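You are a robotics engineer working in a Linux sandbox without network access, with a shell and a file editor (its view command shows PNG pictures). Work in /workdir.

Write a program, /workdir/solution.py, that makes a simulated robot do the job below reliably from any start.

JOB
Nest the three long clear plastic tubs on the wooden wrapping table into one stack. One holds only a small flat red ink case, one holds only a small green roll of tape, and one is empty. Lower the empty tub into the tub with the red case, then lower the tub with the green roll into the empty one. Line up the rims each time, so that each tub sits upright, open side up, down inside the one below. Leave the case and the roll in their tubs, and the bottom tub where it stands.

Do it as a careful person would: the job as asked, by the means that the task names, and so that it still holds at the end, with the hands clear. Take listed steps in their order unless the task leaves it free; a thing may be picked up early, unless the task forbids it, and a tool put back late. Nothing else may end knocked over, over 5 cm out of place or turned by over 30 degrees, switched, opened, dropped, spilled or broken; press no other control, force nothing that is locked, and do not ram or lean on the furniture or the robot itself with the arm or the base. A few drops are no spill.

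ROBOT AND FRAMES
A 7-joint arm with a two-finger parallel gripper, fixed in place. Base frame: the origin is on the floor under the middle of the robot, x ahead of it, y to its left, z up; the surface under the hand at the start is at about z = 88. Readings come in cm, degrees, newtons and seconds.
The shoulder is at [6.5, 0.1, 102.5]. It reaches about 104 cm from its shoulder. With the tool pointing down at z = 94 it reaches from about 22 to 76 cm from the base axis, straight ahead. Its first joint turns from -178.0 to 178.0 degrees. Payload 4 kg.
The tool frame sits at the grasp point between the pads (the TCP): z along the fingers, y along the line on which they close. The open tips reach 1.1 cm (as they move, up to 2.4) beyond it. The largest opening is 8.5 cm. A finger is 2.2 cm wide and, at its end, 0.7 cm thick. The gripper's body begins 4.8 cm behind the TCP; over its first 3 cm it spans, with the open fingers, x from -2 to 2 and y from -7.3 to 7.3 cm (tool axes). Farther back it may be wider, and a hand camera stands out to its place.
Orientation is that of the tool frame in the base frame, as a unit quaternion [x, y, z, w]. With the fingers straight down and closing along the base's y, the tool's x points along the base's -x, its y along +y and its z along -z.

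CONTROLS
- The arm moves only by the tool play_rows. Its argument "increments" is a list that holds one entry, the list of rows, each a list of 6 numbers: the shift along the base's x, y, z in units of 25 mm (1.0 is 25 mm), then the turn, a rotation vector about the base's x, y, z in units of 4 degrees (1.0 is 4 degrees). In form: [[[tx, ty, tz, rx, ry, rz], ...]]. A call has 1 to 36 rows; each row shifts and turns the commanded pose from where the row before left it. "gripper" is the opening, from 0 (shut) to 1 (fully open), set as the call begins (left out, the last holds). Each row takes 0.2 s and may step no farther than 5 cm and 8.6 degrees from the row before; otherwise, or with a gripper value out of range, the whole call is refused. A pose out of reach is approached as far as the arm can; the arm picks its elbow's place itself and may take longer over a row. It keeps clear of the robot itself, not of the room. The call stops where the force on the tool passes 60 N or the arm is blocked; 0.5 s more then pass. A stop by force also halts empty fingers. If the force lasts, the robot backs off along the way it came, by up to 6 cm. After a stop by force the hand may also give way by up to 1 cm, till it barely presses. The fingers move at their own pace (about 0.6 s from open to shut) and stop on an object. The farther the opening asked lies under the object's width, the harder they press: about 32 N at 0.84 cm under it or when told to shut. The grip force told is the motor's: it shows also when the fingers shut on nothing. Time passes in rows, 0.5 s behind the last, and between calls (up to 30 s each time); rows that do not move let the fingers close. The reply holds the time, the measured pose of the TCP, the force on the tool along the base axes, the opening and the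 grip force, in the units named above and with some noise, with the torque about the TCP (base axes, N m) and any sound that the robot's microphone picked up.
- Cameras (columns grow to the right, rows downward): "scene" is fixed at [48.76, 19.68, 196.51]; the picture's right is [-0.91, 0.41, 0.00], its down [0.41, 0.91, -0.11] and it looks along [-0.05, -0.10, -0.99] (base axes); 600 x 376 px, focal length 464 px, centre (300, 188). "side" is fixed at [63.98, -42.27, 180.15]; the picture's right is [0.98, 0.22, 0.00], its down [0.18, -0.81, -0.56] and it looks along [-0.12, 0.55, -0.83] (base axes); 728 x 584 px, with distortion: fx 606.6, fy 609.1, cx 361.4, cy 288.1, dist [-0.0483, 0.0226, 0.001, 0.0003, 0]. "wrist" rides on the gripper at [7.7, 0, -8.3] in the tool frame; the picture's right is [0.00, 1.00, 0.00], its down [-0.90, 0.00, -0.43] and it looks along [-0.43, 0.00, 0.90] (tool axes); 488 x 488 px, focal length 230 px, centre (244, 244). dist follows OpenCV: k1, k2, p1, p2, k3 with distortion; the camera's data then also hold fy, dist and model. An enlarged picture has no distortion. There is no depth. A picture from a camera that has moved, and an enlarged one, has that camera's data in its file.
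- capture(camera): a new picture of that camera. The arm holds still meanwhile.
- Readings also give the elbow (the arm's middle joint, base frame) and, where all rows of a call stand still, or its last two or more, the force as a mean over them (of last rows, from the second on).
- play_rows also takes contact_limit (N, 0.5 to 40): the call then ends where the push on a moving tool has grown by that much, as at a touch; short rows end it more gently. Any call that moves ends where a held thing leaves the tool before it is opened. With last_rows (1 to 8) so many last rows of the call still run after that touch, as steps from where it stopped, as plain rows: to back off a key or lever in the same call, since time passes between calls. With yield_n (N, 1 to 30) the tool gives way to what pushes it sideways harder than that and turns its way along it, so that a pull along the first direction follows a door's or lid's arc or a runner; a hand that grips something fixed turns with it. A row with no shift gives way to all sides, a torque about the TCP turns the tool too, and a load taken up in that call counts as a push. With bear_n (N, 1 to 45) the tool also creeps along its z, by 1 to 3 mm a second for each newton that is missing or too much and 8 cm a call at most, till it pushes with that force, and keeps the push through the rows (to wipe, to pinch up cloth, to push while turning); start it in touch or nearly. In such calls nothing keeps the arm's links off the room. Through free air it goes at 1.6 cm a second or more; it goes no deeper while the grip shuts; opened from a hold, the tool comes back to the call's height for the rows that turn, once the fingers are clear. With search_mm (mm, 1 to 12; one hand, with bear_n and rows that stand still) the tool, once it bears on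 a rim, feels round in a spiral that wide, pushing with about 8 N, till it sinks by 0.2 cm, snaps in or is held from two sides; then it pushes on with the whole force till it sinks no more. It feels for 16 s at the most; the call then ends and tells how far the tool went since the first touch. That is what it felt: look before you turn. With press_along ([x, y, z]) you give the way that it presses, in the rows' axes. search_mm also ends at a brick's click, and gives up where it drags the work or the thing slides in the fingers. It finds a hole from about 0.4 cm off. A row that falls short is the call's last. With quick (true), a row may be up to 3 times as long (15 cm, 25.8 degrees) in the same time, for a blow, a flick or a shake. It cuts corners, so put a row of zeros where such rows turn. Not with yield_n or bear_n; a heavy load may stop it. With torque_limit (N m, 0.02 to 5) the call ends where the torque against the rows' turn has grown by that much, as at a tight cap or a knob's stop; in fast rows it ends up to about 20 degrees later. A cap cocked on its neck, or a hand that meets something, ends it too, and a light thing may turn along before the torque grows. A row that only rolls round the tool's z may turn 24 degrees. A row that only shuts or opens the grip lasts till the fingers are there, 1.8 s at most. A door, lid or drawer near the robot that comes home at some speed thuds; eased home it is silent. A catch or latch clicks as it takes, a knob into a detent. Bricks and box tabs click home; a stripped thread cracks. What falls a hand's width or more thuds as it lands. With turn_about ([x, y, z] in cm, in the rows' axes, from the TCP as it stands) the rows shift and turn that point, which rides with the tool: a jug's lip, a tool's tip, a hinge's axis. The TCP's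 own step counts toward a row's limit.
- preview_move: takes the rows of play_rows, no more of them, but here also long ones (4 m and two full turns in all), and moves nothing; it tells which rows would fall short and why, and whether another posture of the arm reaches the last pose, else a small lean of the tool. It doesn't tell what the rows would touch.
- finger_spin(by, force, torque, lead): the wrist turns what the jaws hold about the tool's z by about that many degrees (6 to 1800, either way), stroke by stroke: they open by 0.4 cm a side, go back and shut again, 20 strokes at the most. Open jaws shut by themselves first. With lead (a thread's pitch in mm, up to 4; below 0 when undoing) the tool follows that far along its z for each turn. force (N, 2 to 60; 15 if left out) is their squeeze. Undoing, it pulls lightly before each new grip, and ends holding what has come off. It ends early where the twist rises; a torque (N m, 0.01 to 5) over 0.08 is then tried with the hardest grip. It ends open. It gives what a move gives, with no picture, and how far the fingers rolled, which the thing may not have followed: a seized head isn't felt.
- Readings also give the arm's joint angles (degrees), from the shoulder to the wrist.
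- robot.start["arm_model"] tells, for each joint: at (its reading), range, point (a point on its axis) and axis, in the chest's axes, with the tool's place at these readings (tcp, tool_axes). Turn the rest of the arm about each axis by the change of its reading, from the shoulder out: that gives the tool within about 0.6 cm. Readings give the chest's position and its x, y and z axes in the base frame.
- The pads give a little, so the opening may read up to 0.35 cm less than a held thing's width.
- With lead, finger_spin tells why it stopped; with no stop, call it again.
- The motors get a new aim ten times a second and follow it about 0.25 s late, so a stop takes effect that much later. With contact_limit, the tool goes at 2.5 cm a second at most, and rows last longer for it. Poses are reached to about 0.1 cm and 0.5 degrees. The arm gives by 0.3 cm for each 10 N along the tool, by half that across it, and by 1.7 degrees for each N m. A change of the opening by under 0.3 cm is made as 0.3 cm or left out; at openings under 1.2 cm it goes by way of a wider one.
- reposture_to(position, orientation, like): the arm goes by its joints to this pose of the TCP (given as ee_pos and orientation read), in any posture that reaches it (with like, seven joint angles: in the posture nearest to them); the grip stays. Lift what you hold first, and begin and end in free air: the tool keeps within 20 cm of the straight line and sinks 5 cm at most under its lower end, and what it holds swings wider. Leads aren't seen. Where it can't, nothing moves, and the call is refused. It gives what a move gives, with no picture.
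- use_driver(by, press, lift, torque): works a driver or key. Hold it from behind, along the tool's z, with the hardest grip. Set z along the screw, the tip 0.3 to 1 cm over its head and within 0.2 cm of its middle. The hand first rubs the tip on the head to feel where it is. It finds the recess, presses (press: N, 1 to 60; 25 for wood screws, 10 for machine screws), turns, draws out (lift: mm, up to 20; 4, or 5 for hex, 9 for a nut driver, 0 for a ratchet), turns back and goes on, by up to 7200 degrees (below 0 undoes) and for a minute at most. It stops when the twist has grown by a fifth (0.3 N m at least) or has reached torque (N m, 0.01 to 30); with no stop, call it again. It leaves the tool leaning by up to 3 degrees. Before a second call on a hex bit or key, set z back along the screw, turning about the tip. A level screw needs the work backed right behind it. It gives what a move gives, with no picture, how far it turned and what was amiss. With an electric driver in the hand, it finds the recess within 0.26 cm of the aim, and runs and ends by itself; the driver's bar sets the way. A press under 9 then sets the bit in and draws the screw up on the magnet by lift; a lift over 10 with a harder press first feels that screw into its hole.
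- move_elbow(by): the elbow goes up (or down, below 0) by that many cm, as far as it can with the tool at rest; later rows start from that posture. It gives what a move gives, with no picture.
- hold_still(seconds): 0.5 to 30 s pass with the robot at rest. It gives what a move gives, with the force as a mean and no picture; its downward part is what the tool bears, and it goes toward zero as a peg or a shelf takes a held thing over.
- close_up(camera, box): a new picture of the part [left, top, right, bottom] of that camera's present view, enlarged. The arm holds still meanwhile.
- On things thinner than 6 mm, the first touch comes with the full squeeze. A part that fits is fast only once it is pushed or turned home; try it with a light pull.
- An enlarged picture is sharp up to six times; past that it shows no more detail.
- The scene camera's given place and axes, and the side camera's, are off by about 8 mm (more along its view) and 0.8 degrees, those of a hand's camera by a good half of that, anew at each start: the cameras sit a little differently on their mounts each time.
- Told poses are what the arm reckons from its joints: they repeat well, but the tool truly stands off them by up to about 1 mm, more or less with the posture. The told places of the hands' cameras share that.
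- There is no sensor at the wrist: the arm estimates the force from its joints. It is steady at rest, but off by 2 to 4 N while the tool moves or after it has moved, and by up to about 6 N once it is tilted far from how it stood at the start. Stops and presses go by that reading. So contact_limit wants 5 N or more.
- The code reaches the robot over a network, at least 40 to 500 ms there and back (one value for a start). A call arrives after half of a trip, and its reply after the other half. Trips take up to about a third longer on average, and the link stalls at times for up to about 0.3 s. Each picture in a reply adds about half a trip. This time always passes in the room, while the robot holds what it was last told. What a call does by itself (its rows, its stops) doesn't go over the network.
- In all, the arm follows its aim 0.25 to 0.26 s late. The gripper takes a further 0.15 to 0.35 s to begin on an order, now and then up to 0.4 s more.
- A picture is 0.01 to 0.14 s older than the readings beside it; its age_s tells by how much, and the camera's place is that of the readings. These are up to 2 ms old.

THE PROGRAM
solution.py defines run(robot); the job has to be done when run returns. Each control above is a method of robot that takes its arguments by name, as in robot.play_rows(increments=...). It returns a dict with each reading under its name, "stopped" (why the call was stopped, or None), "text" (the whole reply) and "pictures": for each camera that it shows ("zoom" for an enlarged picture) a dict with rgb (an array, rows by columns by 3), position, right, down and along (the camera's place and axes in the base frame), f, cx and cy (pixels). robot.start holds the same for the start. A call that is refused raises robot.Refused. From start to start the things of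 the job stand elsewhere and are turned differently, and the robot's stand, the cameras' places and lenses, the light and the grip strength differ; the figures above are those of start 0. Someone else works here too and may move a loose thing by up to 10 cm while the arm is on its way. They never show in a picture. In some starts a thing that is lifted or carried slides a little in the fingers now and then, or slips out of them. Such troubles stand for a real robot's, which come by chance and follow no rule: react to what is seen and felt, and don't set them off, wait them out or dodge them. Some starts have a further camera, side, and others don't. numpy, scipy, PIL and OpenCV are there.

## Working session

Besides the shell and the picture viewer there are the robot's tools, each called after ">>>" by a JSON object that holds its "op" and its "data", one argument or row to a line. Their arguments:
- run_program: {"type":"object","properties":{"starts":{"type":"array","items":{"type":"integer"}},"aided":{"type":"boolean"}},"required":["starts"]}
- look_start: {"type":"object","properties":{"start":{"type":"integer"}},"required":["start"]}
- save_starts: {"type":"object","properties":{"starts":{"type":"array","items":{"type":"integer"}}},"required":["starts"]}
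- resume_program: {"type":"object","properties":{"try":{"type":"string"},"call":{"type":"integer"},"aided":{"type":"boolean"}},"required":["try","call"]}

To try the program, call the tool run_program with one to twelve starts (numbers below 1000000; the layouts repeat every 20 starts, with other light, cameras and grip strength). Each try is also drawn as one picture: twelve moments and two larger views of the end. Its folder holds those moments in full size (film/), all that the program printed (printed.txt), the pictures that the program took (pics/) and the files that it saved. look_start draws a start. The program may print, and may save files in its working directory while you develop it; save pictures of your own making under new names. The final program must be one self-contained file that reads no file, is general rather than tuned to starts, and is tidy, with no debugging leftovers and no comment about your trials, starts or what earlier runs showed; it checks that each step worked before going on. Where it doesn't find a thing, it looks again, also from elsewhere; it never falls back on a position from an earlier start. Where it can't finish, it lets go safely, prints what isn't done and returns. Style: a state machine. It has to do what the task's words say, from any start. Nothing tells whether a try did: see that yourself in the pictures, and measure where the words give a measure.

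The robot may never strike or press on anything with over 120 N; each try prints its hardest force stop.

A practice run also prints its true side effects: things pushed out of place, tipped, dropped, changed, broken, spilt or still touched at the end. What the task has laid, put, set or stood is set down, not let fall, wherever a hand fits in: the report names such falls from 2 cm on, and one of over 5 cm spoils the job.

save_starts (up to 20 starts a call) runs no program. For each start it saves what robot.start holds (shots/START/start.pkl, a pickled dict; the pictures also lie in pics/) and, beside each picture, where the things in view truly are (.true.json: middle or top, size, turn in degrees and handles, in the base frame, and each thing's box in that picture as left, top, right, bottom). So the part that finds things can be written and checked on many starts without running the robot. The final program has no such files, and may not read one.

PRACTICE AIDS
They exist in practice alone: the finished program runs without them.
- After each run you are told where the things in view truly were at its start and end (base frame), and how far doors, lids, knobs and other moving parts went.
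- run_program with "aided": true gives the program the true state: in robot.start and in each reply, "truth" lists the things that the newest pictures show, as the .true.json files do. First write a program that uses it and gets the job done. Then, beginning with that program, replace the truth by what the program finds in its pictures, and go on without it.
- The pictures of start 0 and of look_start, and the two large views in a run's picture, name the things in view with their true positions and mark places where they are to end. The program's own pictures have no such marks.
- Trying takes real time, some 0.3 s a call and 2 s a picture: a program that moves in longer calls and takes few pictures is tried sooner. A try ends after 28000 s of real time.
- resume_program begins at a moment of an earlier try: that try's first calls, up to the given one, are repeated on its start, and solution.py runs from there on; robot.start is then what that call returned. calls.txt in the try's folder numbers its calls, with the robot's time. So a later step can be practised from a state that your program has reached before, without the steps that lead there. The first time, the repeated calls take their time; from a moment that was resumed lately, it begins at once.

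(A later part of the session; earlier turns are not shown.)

>>> {"op": "run_program", "data": {
  "starts": [2000,2021,2042,2063,2084,2105,2126,2147,2168,2189],
  "aided": false
}}

```text
start 2000: the program ran to its end; ended at 134 s after 105 calls; force stops 0; side effects: none; picture: runs/023_start2000/film.png
truly, at the start (base frame, cm): felt tote middle [66.3, -10.5, 94.5], turned 159.0 degrees; scrap tote top [44.8, 13.6, 88.5], turned 56.0 degrees; lace tote middle [32.5, 32.5, 94.5], turned -135.0 degrees; felt tote top [66.3, -10.5, 88.5], turned 159.0 degrees; scrap tote middle [44.8, 13.6, 94.5], turned 56.0 degrees; ink case middle [44.8, 13.6, 89.4], turned 56.0 degrees
truly, at the end (base frame, cm): felt tote middle [44.8, 13.4, 100.0], turned -124.0 degrees; scrap tote top [44.7, 13.4, 88.5], turned 56.0 degrees; lace tote middle [44.7, 13.4, 105.4], turned -124.0 degrees; felt tote top [44.7, 13.4, 93.9], turned -124.0 degrees; paper tape roll middle [44.7, 13.4, 100.2], turned -124.0 degrees; scrap tote middle [44.7, 13.4, 94.5], turned 56.0 degrees; ink case middle [44.7, 13.4, 89.4], turned 56.0 degrees; ribbon reel middle [65.7, 39.3, 146.4], turned -50.0 degrees; ribbon reel middle [74.3, 33.1, 147.0], turned -48.0 degrees; washers drawer middle [70.3, 45.7, 123.3], slid to 0.0 (shut 0.0, open 10.5); ribbon reel middle [60.1, 48.1, 145.9], turned -50.0 degrees; fuses drawer middle [70.3, 45.7, 118.7], slid to 0.0 (shut 0.0, open 10.5); ribbon reel middle [79.6, 25.6, 146.4], turned -44.0 degrees; screws drawer middle [65.2, 50.8, 123.3], slid to -0.0 (shut 0.0, open 10.5)
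truly, parts that move: screw eyes drawer slides from 0 (shut) to 105 (open) mm: 0 at the start, 0 to 0 on the way, 0 at the end; fuses drawer slides from 0 (shut) to 105 (open) mm: 0 at the start, 0 to 0 on the way, 0 at the end; staples drawer slides from 0 (shut) to 105 (open) mm: 0 at the start, 0 to 0 on the way, 0 at the end; washers drawer slides from 0 (shut) to 105 (open) mm: 0 at the start, 0 to 0 on the way, 0 at the end; knobs drawer slides from 0 (shut) to 105 (open) mm: 0 at the start, 0 to 0 on the way, 0 at the end; key rings drawer slides from 0 (shut) to 105 (open) mm: 0 at the start, 0 to 0 on the way, 0 at the end; spare keys drawer slides from 0 (shut) to 105 (open) mm: 0 at the start, 0 to 0 on the way, 0 at the end; clips drawer slides from 0 (shut) to 105 (open) mm: 0 at the start, 0 to 0 on the way, 0 at the end
The three tubs are nested.

start 2021: the program ran to its end; ended at 114 s after 106 calls; force stops 0; side effects: none; picture: runs/023_start2021/film.png
truly, at the start (base frame, cm): felt tote middle [71.3, -8.4, 94.5], turned -46.0 degrees; scrap tote top [48.2, 20.2, 88.5], turned 42.0 degrees; lace tote middle [32.5, 32.5, 94.5], turned -135.0 degrees; felt tote top [71.3, -8.4, 88.5], turned -46.0 degrees; scrap tote middle [48.2, 20.2, 94.5], turned 42.0 degrees; ink case middle [48.2, 20.2, 89.4], turned 42.0 degrees
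truly, at the end (base frame, cm): felt tote middle [48.1, 20.2, 99.9], turned 42.0 degrees; scrap tote top [48.1, 20.2, 88.5], turned 42.0 degrees; lace tote middle [48.0, 20.2, 105.4], turned -138.0 degrees; felt tote top [48.1, 20.2, 93.9], turned 42.0 degrees; paper tape roll middle [48.1, 20.2, 100.2], turned -138.0 degrees; scrap tote middle [48.1, 20.2, 94.5], turned 42.0 degrees; ink case middle [48.1, 20.2, 89.4], turned 42.0 degrees; ribbon reel middle [65.7, 39.3, 146.4], turned -50.0 degrees; washers drawer middle [70.3, 45.7, 123.3], slid to 0.0 (shut 0.0, open 10.5); fuses drawer middle [70.3, 45.7, 118.7], slid to 0.0 (shut 0.0, open 10.5); screws drawer middle [65.2, 50.8, 123.3], slid to -0.0 (shut 0.0, open 10.5); ribbon reel middle [60.1, 48.1, 145.9], turned -50.0 degrees; key rings drawer middle [65.2, 50.8, 118.7], slid to 0.0 (shut 0.0, open 10.5); ribbon reel middle [74.3, 33.1, 147.0], turned -48.0 degrees; screw eyes drawer middle [70.3, 45.7, 114.1], slid to 0.0 (shut 0.0, open 10.5); ribbon reel middle [51.9, 52.9, 146.4], turned -43.0 degrees
truly, parts that move: screw eyes drawer slides from 0 (shut) to 105 (open) mm: 0 at the start, 0 to 0 on the way, 0 at the end; fuses drawer slides from 0 (shut) to 105 (open) mm: 0 at the start, 0 to 0 on the way, 0 at the end; staples drawer slides from 0 (shut) to 105 (open) mm: 0 at the start, 0 to 0 on the way, 0 at the end; washers drawer slides from 0 (shut) to 105 (open) mm: 0 at the start, 0 to 0 on the way, 0 at the end; knobs drawer slides from 0 (shut) to 105 (open) mm: 0 at the start, 0 to 0 on the way, 0 at the end; key rings drawer slides from 0 (shut) to 105 (open) mm: 0 at the start, 0 to 0 on the way, 0 at the end; clips drawer slides from 0 (shut) to 105 (open) mm: 0 at the start, 0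 to 0 on the way, 0 at the end; screws drawer slides from 0 (shut) to 105 (open) mm: -0 at the start, -0 to -0 on the way, -0 at the end
The three tubs are nested.

start 2042: the program ran to its end; ended at 155 s after 117 calls; force stops 0; side effects: none; picture: runs/023_start2042/film.png
truly, at the start (base frame, cm): felt tote middle [73.3, 1.3, 94.5], turned 133.0 degrees; scrap tote top [48.9, 13.8, 88.5], turned 44.0 degrees; lace tote middle [32.3, 36.0, 94.5], turned 34.0 degrees; felt tote top [73.3, 1.3, 88.5], turned 133.0 degrees
truly, at the end (base frame, cm): felt tote middle [48.5, 13.7, 100.0], turned -136.0 degrees; scrap tote top [48.5, 13.7, 88.5], turned 44.0 degrees; lace tote middle [48.5, 13.7, 105.4], turned 44.0 degrees; felt tote top [48.5, 13.7, 93.9], turned -136.0 degrees; paper tape roll middle [48.5, 13.7, 100.2], turned 44.0 degrees; scrap tote middle [48.5, 13.7, 94.5], turned 44.0 degrees; ink case middle [48.5, 13.7, 89.4], turned 44.0 degrees; ribbon reel middle [62.1, 42.8, 146.4], turned -50.0 degrees; ribbon reel middle [70.8, 36.7, 147.0], turned -48.0 degrees; washers drawer middle [66.8, 49.2, 123.3], slid to 0.0 (shut 0.0, open 10.5); wood beads drawer middle [82.0, 33.9, 123.3], slid to 0.0 (shut 0.0, open 10.5); fuses drawer middle [66.8, 49.2, 118.7], slid to 0.0 (shut 0.0, open 10.5)
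truly, parts that move: wire drawer slides from 0 (shut) to 105 (open) mm: -0 at the start, -0 to -0 on the way, -0 at the end; ear wires drawer slides from 0 (shut) to 105 (open) mm: 0 at the start, 0 to 0 on the way, 0 at the end; pom poms drawer slides from 0 (shut) to 105 (open) mm: 0 at the start, 0 to 0 on the way, 0 at the end; wood beads drawer slides from 0 (shut) to 105 (open) mm: 0 at the start, 0 to 0 on the way, 0 at the end; screw eyes drawer slides from 0 (shut) to 105 (open) mm: 0 at the start, 0 to 0 on the way, 0 at the end; fuses drawer slides from 0 (shut) to 105 (open) mm: 0 at the start, 0 to 0 on the way, 0 at the end; hand vacuum power button slides from 0 (shut) to 2 (open) mm: -0 at the start, -0 to -0 on the way, -0 at the end; staples drawer slides from 0 (shut) to 105 (open) mm: 0 at the start, 0 to 0 on the way, 0 at the end
The three tubs are nested.

start 2063: the program ran to its end; ended at 126 s after 107 calls; force stops 0; side effects: none; picture: runs/023_start2063/film.png
truly, at the start (base frame, cm): felt tote middle [69.6, -7.4, 94.5], turned -173.0 degrees; scrap tote top [46.7, 18.4, 88.5], turned -135.0 degrees; lace tote middle [32.0, 35.6, 94.5], turned 52.0 degrees; felt tote top [69.6, -7.4, 88.5], turned -173.0 degrees; scrap tote middle [46.7, 18.4, 94.5], turned -135.0 degrees; paper tape roll middle [32.0, 35.6, 89.3], turned 52.0 degrees; ink case middle [46.7, 18.4, 89.4], turned -135.0 degrees; knobs drawer middle [61.7, 54.3, 114.1], slid to 0.0 (shut 0.0, open 10.5); screw eyes drawer middle [66.8, 49.2, 114.1], slid to 0.0 (shut 0.0, open 10.5); key rings drawer middle [61.7, 54.3, 118.7], slid to 0.0 (shut 0.0, open 10.5); fuses drawer middle [66.8, 49.2, 118.7], slid to 0.0 (shut 0.0, open 10.5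); clips drawer middle [61.7, 54.3, 109.5], slid to 0.0 (shut 0.0, open 10.5); staples drawer middle [66.8, 49.2, 109.5], slid to 0.0 (shut 0.0, open 10.5); screws drawer middle [61.7, 54.3, 123.3], slid to -0.0 (shut 0.0, open 10.5); washers drawer middle [66.8, 49.2, 123.3], slid to 0.0 (shut 0.0, open 10.5); hinges drawer middle [56.6, 59.4, 114.1], slid to -0.0 (shut 0.0, open 10.5)
truly, at the end (base frame, cm): felt tote middle [46.5, 18.3, 99.9], turned -135.0 degrees; scrap tote top [46.5, 18.3, 88.5], turned -135.0 degrees; lace tote middle [46.5, 18.3, 105.4], turned 45.0 degrees; felt tote top [46.5, 18.3, 93.9], turned -135.0 degrees; paper tape roll middle [46.5, 18.3, 100.2], turned 45.0 degrees; scrap tote middle [46.5, 18.3, 94.5], turned -135.0 degrees; ink case middle [46.5, 18.3, 89.4], turned -135.0 degrees; ribbon reel middle [62.1, 42.8, 146.4], turned -50.0 degrees; ribbon reel middle [70.8, 36.7, 147.0], turned -48.0 degrees; washers drawer middle [66.8, 49.2, 123.3], slid to 0.0 (shut 0.0, open 10.5); ribbon reel middle [76.0, 29.1, 146.4], turned -44.0 degrees; fuses drawer middle [66.8, 49.2, 118.7], slid to 0.0 (shut 0.0, open 10.5); ribbon reel middle [56.5, 51.6, 145.9], turned -50.0 degrees; screws drawer middle [61.7, 54.3, 123.3], slid to -0.0 (shut 0.0, open 10.5); screw eyes drawer middle [66.8, 49.2, 114.1], slid to 0.0 (shut 0.0, open 10.5); key rings drawer middle [61.7, 54.3, 118.7], slid to 0.0 (shut 0.0, open 10.5)
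truly, parts that move: knobs drawer slides from 0 (shut) to 105 (open) mm: 0 at the start, 0 to 0 on the way, 0 at the end; screw eyes drawer slides from 0 (shut) to 105 (open) mm: 0 at the start, 0 to 0 on the way, 0 at the end; key rings drawer slides from 0 (shut) to 105 (open) mm: 0 at the start, 0 to 0 on the way, 0 at the end; fuses drawer slides from 0 (shut) to 105 (open) mm: 0 at the start, 0 to 0 on the way, 0 at the end; clips drawer slides from 0 (shut) to 105 (open) mm: 0 at the start, 0 to 0 on the way, 0 at the end; staples drawer slides from 0 (shut) to 105 (open) mm: 0 at the start, 0 to 0 on the way, 0 at the end; screws drawer slides from 0 (shut) to 105 (open) mm: -0 at the start, -0 to -0 on the way, -0 at the end; washers drawer slides from 0 (shut) to 105 (open) mm: 0 at the start, 0 to 0 on the way, 0 at the end
The three tubs are nested.

start 2084: the program ran to its end; ended at 151 s after 138 calls; force stops 0; side effects: none; picture: runs/023_start2084/film.png
truly, at the start (base frame, cm): felt tote middle [67.9, -2.8, 94.5], turned -135.0 degrees; scrap tote top [49.2, 11.9, 88.5], turned 62.0 degrees; lace tote middle [32.5, 32.5, 94.5], turned -135.0 degrees; felt tote top [67.9, -2.8, 88.5], turned -135.0 degrees; scrap tote middle [49.2, 11.9, 94.5], turned 62.0 degrees; ink case middle [49.2, 11.9, 89.4], turned 62.0 degrees; paper tape roll middle [32.5, 32.5, 89.3], turned -135.0 degrees
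truly, at the end (base frame, cm): felt tote middle [49.5, 11.8, 100.0], turned -118.0 degrees; scrap tote top [49.5, 11.7, 88.5], turned 62.0 degrees; lace tote middle [49.5, 11.8, 105.4], turned -118.0 degrees; felt tote top [49.5, 11.7, 93.9], turned -118.0 degrees; paper tape roll middle [49.5, 11.8, 100.2], turned -118.0 degrees; scrap tote middle [49.5, 11.7, 94.5], turned 62.0 degrees; ink case middle [49.5, 11.7, 89.4], turned 62.0 degrees; ribbon reel middle [65.7, 39.3, 146.4], turned -50.0 degrees; fuse packet middle [68.5, 43.9, 118.2], turned 36.0 degrees; ribbon reel middle [74.3, 33.1, 147.0], turned -48.0 degrees; screw packet middle [63.4, 49.0, 122.8], turned -18.0 degrees; ribbon reel middle [79.6, 25.6, 146.4], turned -44.0 degrees; washers drawer middle [70.3, 45.7, 123.3], slid to 0.0 (shut 0.0, open 10.5); fuses drawer middle [70.3, 45.7, 118.7], slid to 0.0 (shut 0.0, open 10.5)
truly, parts that move: hand vacuum power button slides from 0 (shut) to 2 (open) mm: -0 at the start, -0 to -0 on the way, -0 at the end; hinges drawer slides from 0 (shut) to 105 (open) mm: -0 at the start, -0 to -0 on the way, -0 at the end; wire drawer slides from 0 (shut) to 105 (open) mm: -0 at the start, -0 to -0 on the way, -0 at the end; ear wires drawer slides from 0 (shut) to 105 (open) mm: 0 at the start, 0 to 0 on the way, 0 at the end; cones drawer slides from 0 (shut) to 105 (open) mm: 0 at the start, 0 to 0 on the way, 0 at the end; head pins drawer slides from 0 (shut) to 105 (open) mm: 0 at the start, 0 to 0 on the way, 0 at the end; screw eyes drawer slides from 0 (shut) to 105 (open) mm: 0 at the start, 0 to 0 on the way, 0 at the end; fuses drawer slides from 0 (shut) to 105 (open) mm: 0 at the start, 0 to 0 on the way, 0 at the end
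The three tubs are nested.

start 2105: the program ran to its end; ended at 131 s after 116 calls; force stops 0; side effects: none; picture: runs/023_start2105/film.png
truly, at the start (base frame, cm): felt tote middle [69.7, -8.3, 94.5], turned -41.0 degrees; scrap tote top [41.2, 20.9, 88.5], turned -135.0 degrees; lace tote middle [25.5, 32.5, 94.5], turned -135.0 degrees; felt tote top [69.7, -8.3, 88.5], turned -41.0 degrees; scrap tote middle [41.2, 20.9, 94.5], turned -135.0 degrees; ink case middle [41.2, 20.9, 89.4], turned -135.0 degrees; paper tape roll middle [25.5, 32.5, 89.3], turned -135.0 degrees; pom pom packet middle [76.7, 28.6, 109.0], turned 117.0 degrees; wire packet middle [76.7, 28.6, 113.6], turned 63.0 degrees; ear wire packet middle [76.7, 28.6, 118.2], turned 9.0 degrees; staples drawer middle [63.2, 45.7, 109.5], slid to 0.0 (shut 0.0, open 10.5); screw eyes drawer middle [63.2, 45.7, 114.1], slid to 0.0 (shut 0.0, open 10.5); spare keys drawer middle [63.2, 45.7, 104.9], slid to 0.0 (shut 0.0, open 10.5); fuses drawer middle [63.2, 45.7, 118.7], slid to 0.0 (shut 0.0, open 10.5); pom poms drawer middle [78.5, 30.4, 109.5], slid to 0.0 (shut 0.0, open 10.5); wire drawer middle [78.5, 30.4, 114.1], slid to -0.0 (shut 0.0, open 10.5)
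truly, at the end (base frame, cm): felt tote middle [40.8, 20.8, 99.9], turned 45.0 degrees; scrap tote top [40.8, 20.8, 88.5], turned -135.0 degrees; lace tote middle [40.8, 20.8, 105.4], turned -135.0 degrees; felt tote top [40.8, 20.8, 93.9], turned 45.0 degrees; paper tape roll middle [41.8, 19.0, 100.2], turned -140.0 degrees; ribbon reel middle [58.6, 39.3, 146.4], turned -50.0 degrees; scrap tote middle [40.8, 20.8, 94.5], turned -135.0 degrees; washers drawer middle [63.2, 45.7, 123.3], slid to 0.0 (shut 0.0, open 10.5); fuses drawer middle [63.2, 45.7, 118.7], slid to 0.0 (shut 0.0, open 10.5); screws drawer middle [58.1, 50.8, 123.3], slid to -0.0 (shut 0.0, open 10.5); ribbon reel middle [53.0, 48.1, 145.9], turned -50.0 degrees; ink case middle [40.8, 20.8, 89.4], turned -135.0 degrees; ribbon reel middle [67.3, 33.1, 147.0], turned -48.0 degrees; key rings drawer middle [58.1, 50.8, 118.7], slid to 0.0 (shut 0.0, open 10.5); screw eyes drawer middle [63.2, 45.7, 114.1], slid to 0.0 (shut 0.0, open 10.5); knobs drawer middle [58.1, 50.8, 114.1], slid to 0.0 (shut 0.0, open 10.5)
truly, parts that move: staples drawer slides from 0 (shut) to 105 (open) mm: 0 at the start, 0 to 0 on the way, 0 at the end; screw eyes drawer slides from 0 (shut) to 105 (open) mm: 0 at the start, 0 to 0 on the way, 0 at the end; spare keys drawer slides from 0 (shut) to 105 (open) mm: 0 at the start, 0 to 0 on the way, 0 at the end; fuses drawer slides from 0 (shut) to 105 (open) mm: 0 at the start, 0 to 0 on the way, 0 at the end; pom poms drawer slides from 0 (shut) to 105 (open) mm: 0 at the start, 0 to 0 on the way, 0 at the end; wire drawer slides from 0 (shut) to 105 (open) mm: -0 at the start, -0 to -0 on the way, -0 at the end; washers drawer slides from 0 (shut) to 105 (open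) mm: 0 at the start, 0 to 0 on the way, 0 at the end; ear wires drawer slides from 0 (shut) to 105 (open) mm: 0 at the start, 0 to 0 on the way, 0 at the end
The three tubs are nested.

start 2126: the program ran to its end; ended at 122 s after 97 calls; force stops 0; side effects: none; picture: runs/023_start2126/film.png
truly, at the start (base frame, cm): felt tote middle [56.9, -1.8, 94.5], turned -99.0 degrees; scrap tote top [39.6, 18.4, 88.5], turned -135.0 degrees; lace tote middle [21.9, 36.1, 94.5], turned -135.0 degrees; felt tote top [56.9, -1.8, 88.5], turned -99.0 degrees; scrap tote middle [39.6, 18.4, 94.5], turned -135.0 degrees; ink case middle [39.6, 18.4, 89.4], turned -135.0 degrees; hand vacuum power button middle [79.6, 10.2, 103.2], slid to -0.0 (shut 0.0, open 0.2)
truly, at the end (base frame, cm): felt tote middle [39.8, 18.2, 100.0], turned -134.0 degrees; scrap tote top [39.8, 18.2, 88.5], turned -134.0 degrees; lace tote middle [39.8, 18.3, 105.4], turned -134.0 degrees; felt tote top [39.8, 18.2, 93.9], turned -134.0 degrees; paper tape roll middle [39.8, 18.2, 100.2], turned -134.0 degrees; scrap tote middle [39.8, 18.2, 94.5], turned -134.0 degrees; ribbon reel middle [55.1, 42.8, 146.4], turned -50.0 degrees; ink case middle [39.8, 18.2, 89.4], turned -134.0 degrees; ribbon reel middle [63.7, 36.7, 147.0], turned -48.0 degrees; ribbon reel middle [68.9, 29.1, 146.4], turned -44.0 degrees; washers drawer middle [59.7, 49.2, 123.3], slid to 0.0 (shut 0.0, open 10.5); fuses drawer middle [59.7, 49.2, 118.7], slid to 0.0 (shut 0.0, open 10.5); ribbon reel middle [49.5, 51.6, 145.9], turned -50.0 degrees; screws drawer middle [54.6, 54.3, 123.3], slid to -0.0 (shut 0.0, open 10.5); screw eyes drawer middle [59.7, 49.2, 114.1], slid to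 0.0 (shut 0.0, open 10.5); wood beads drawer middle [75.0, 33.9, 123.3], slid to 0.0 (shut 0.0, open 10.5)
truly, parts that move: hand vacuum power button slides from 0 (shut) to 2 (open) mm: -0 at the start, -0 to -0 on the way, -0 at the end; bulbs drawer slides from 0 (shut) to 105 (open) mm: 0 at the start, 0 to 0 on the way, 0 at the end; anchors drawer slides from 0 (shut) to 105 (open) mm: -0 at the start, -0 to -0 on the way, -0 at the end; hinges drawer slides from 0 (shut) to 105 (open) mm: -0 at the start, -0 to -0 on the way, -0 at the end; felt pads drawer slides from 0 (shut) to 105 (open) mm: 0 at the start, 0 to 0 on the way, 0 at the end; cones drawer slides from 0 (shut) to 105 (open) mm: 0 at the start, 0 to 0 on the way, 0 at the end; head pins drawer slides from 0 (shut) to 105 (open) mm: 0 at the start, 0 to 0 on the way, 0 at the end; bails drawer slides from 0 (shut) to 105 (open) mm: 0 at the start, 0 to 0 on the way, 0 at the end
The three tubs are nested.

start 2147: the program ran to its end; ended at 143 s after 109 calls; force stops 0; side effects: none; picture: runs/023_start2147/film.png
truly, at the start (base frame, cm): felt tote middle [59.7, -5.0, 94.5], turned 29.0 degrees; scrap tote top [36.7, 24.1, 88.5], turned -133.0 degrees; lace tote middle [21.9, 36.1, 94.5], turned -135.0 degrees; felt tote top [59.7, -5.0, 88.5], turned 29.0 degrees; paper tape roll middle [21.9, 36.1, 89.3], turned -135.0 degrees; scrap tote middle [36.7, 24.1, 94.5], turned -133.0 degrees; glue stick middle [1.4, 42.4, 92.8], turned 135.0 degrees; ink case middle [36.7, 24.1, 89.4], turned -133.0 degrees; water jug middle [21.9, 65.8, 98.5], turned -65.0 degrees; art brush middle [8.5, 60.8, 88.5], turned 145.0 degrees; brush glass middle [-5.7,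 55.2, 92.6], turned 135.0 degrees; screw packet middle [52.8, 52.5, 122.8], turned -18.0 degrees; hinges drawer middle [49.5, 59.4, 114.1], slid to -0.0 (shut 0.0, open 10.5); dowels drawer middle [49.5, 59.4, 109.5], slid to 0.0 (shut 0.0, open 10.5); bulbs drawer middle [44.4, 64.5, 114.1], slid to 0.0 (shut 0.0, open 10.5); corks drawer middle [44.4, 64.5, 109.5], slid to 0.0 (shut 0.0, open 10.5)
truly, at the end (base frame, cm): felt tote middle [36.8, 23.8, 99.9], turned 46.0 degrees; scrap tote top [36.8, 23.8, 88.5], turned -134.0 degrees; lace tote middle [36.8, 23.8, 105.4], turned -134.0 degrees; felt tote top [36.8, 23.8, 93.9], turned 46.0 degrees; paper tape roll middle [39.3, 21.3, 100.2], turned -135.0 degrees; scrap tote middle [36.8, 23.8, 94.5], turned -134.0 degrees; ribbon reel middle [55.1, 42.8, 146.4], turned -50.0 degrees; fuse packet middle [57.9, 47.4, 118.2], turned 36.0 degrees; screw packet middle [52.8, 52.5, 122.8], turned -18.0 degrees; washers drawer middle [59.7, 49.2, 123.3], slid to 0.0 (shut 0.0, open 10.5); ink case middle [36.8, 23.8, 89.4], turned -134.0 degrees; fuses drawer middle [59.7, 49.2, 118.7], slid to 0.0 (shut 0.0, open 10.5); ribbon reel middle [49.5, 51.6, 145.9], turned -50.0 degrees; screws drawer middle [54.6, 54.3, 123.3], slid to -0.0 (shut 0.0, open 10.5); ribbon reel middle [63.7, 36.7, 147.0], turned -48.0 degrees; key rings drawer middle [54.6, 54.3, 118.7], slid to 0.0 (shut 0.0, open 10.5)
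truly, parts that move: hinges drawer slides from 0 (shut) to 105 (open) mm: -0 at the start, -0 to -0 on the way, -0 at the end; dowels drawer slides from 0 (shut) to 105 (open) mm: 0 at the start, 0 to 0 on the way, 0 at the end; bulbs drawer slides from 0 (shut) to 105 (open) mm: 0 at the start, 0 to 0 on the way, 0 at the end; corks drawer slides from 0 (shut) to 105 (open) mm: 0 at the start, 0 to 0 on the way, 0 at the end; felt pads drawer slides from 0 (shut) to 105 (open) mm: 0 at the start, 0 to 0 on the way, 0 at the end; cup hooks drawer slides from 0 (shut) to 105 (open) mm: 0 at the start, 0 to 0 on the way, 0 at the end; anchors drawer slides from 0 (shut) to 105 (open) mm: -0 at the start, -0 to -0 on the way, -0 at the end; picture hooks drawer slides from 0 (shut) to 105 (open) mm: 0 at the start, 0 to 0 on the way, 0 at the end
The three tubs are nested.

start 2168: the program ran to its end; ended at 122 s after 107 calls; force stops 0; side effects: none; picture: runs/023_start2168/film.png
truly, at the start (base frame, cm): felt tote middle [73.5, -4.0, 94.5], turned 65.0 degrees; scrap tote top [50.2, 21.9, 88.5], turned -135.0 degrees; lace tote middle [32.7, 36.5, 94.5], turned 43.0 degrees; felt tote top [73.5, -4.0, 88.5], turned 65.0 degrees; paper tape roll middle [32.7, 36.5, 89.3], turned 43.0 degrees; glue stick middle [12.0, 46.0, 92.8], turned 135.0 degrees; scrap tote middle [50.2, 21.9, 94.5], turned -135.0 degrees; ink case middle [50.2, 21.9, 89.4], turned -135.0 degrees; brush glass middle [5.0, 58.7, 92.6], turned 135.0 degrees
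truly, at the end (base frame, cm): felt tote middle [50.0, 21.9, 99.9], turned 45.0 degrees; scrap tote top [50.0, 21.8, 88.5], turned -135.0 degrees; lace tote middle [50.0, 21.9, 105.4], turned 45.0 degrees; felt tote top [50.0, 21.8, 93.9], turned 45.0 degrees; paper tape roll middle [50.0, 21.9, 100.2], turned 45.0 degrees; scrap tote middle [50.0, 21.8, 94.5], turned -135.0 degrees; ink case middle [50.1, 21.8, 89.4], turned -135.0 degrees; ribbon reel middle [65.7, 46.4, 146.4], turned -50.0 degrees; ribbon reel middle [74.3, 40.2, 147.0], turned -48.0 degrees; washers drawer middle [70.3, 52.8, 123.3], slid to 0.0 (shut 0.0, open 10.5); ribbon reel middle [79.6, 32.7, 146.4], turned -44.0 degrees; fuses drawer middle [70.3, 52.8, 118.7], slid to 0.0 (shut 0.0, open 10.5); ear wire packet middle [83.8, 35.7, 118.2], turned 9.0 degrees; screws drawer middle [65.2, 57.8, 123.3], slid to -0.0 (shut 0.0, open 10.5); screw eyes drawer middle [70.3, 52.8, 114.1], slid to 0.0 (shut 0.0, open 10.5); key rings drawer middle [65.2, 57.8, 118.7], slid to 0.0 (shut 0.0, open 10.5)
truly, parts that move: felt pads drawer slides from 0 (shut) to 105 (open) mm: 0 at the start, 0 to 0 on the way, 0 at the end; cup hooks drawer slides from 0 (shut) to 105 (open) mm: 0 at the start, 0 to 0 on the way, 0 at the end; anchors drawer slides from 0 (shut) to 105 (open) mm: -0 at the start, -0 to -0 on the way, -0 at the end; hinges drawer slides from 0 (shut) to 105 (open) mm: -0 at the start, -0 to -0 on the way, -0 at the end; picture hooks drawer slides from 0 (shut) to 105 (open) mm: 0 at the start, 0 to 0 on the way, 0 at the end; bulbs drawer slides from 0 (shut) to 105 (open) mm: 0 at the start, 0 to 0 on the way, 0 at the end; key rings drawer slides from 0 (shut) to 105 (open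) mm: 0 at the start, 0 to 0 on the way, 0 at the end; screws drawer slides from 0 (shut) to 105 (open) mm: -0 at the start, -0 to -0 on the way, -0 at the end
The three tubs are nested.

start 2189: the program ran to its end; ended at 127 s after 108 calls; force stops 0; side effects: none; picture: runs/023_start2189/film.png
truly, at the start (base frame, cm): felt tote middle [68.7, -10.2, 94.5], turned 54.0 degrees; scrap tote top [46.7, 18.4, 88.5], turned -135.0 degrees; lace tote middle [31.0, 34.3, 94.5], turned -130.0 degrees; felt tote top [68.7, -10.2, 88.5], turned 54.0 degrees; scrap tote middle [46.7, 18.4, 94.5], turned -135.0 degrees; ink case middle [46.7, 18.4, 89.4], turned -135.0 degrees
truly, at the end (base frame, cm): felt tote middle [46.5, 18.3, 100.0], turned 45.0 degrees; scrap tote top [46.6, 18.3, 88.5], turned -135.0 degrees; lace tote middle [46.5, 18.3, 105.4], turned -135.0 degrees; felt tote top [46.6, 18.3, 93.9], turned 45.0 degrees; paper tape roll middle [46.6, 18.3, 100.2], turned -135.0 degrees; scrap tote middle [46.6, 18.3, 94.5], turned -135.0 degrees; ink case middle [46.6, 18.3, 89.4], turned -135.0 degrees; washers drawer middle [66.8, 49.2, 123.3], slid to 0.0 (shut 0.0, open 10.5); fuses drawer middle [66.8, 49.2, 118.7], slid to 0.0 (shut 0.0, open 10.5); screws drawer middle [61.7, 54.3, 123.3], slid to -0.0 (shut 0.0, open 10.5); screw eyes drawer middle [66.8, 49.2, 114.1], slid to 0.0 (shut 0.0, open 10.5); key rings drawer middle [61.7, 54.3, 118.7], slid to 0.0 (shut 0.0, open 10.5); wire packet middle [80.3, 32.2, 113.6], turned 63.0 degrees; wood beads drawer middle [82.0, 33.9, 123.3], slid to 0.0 (shut 0.0, open 10.5); knobs drawer middle [61.7, 54.3, 114.1], slid to 0.0 (shut 0.0, open 10.5); staples drawer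 middle [66.8, 49.2, 109.5], slid to 0.0 (shut 0.0, open 10.5)
truly, parts that move: hand vacuum power button slides from 0 (shut) to 2 (open) mm: -0 at the start, -0 to -0 on the way, -0 at the end; screw eyes drawer slides from 0 (shut) to 105 (open) mm: 0 at the start, 0 to 0 on the way, 0 at the end; fuses drawer slides from 0 (shut) to 105 (open) mm: 0 at the start, 0 to 0 on the way, 0 at the end; staples drawer slides from 0 (shut) to 105 (open) mm: 0 at the start, 0 to 0 on the way, 0 at the end; washers drawer slides from 0 (shut) to 105 (open) mm: 0 at the start, 0 to 0 on the way, 0 at the end; spare keys drawer slides from 0 (shut) to 105 (open) mm: 0 at the start, 0 to 0 on the way, 0 at the end; knobs drawer slides from 0 (shut) to 105 (open) mm: 0 at the start, 0 to 0 on the way, 0 at the end; hinges drawer slides from 0 (shut) to 105 (open) mm: -0 at the start, -0 to -0 on the way, -0 at the end
The three tubs are nested.
```

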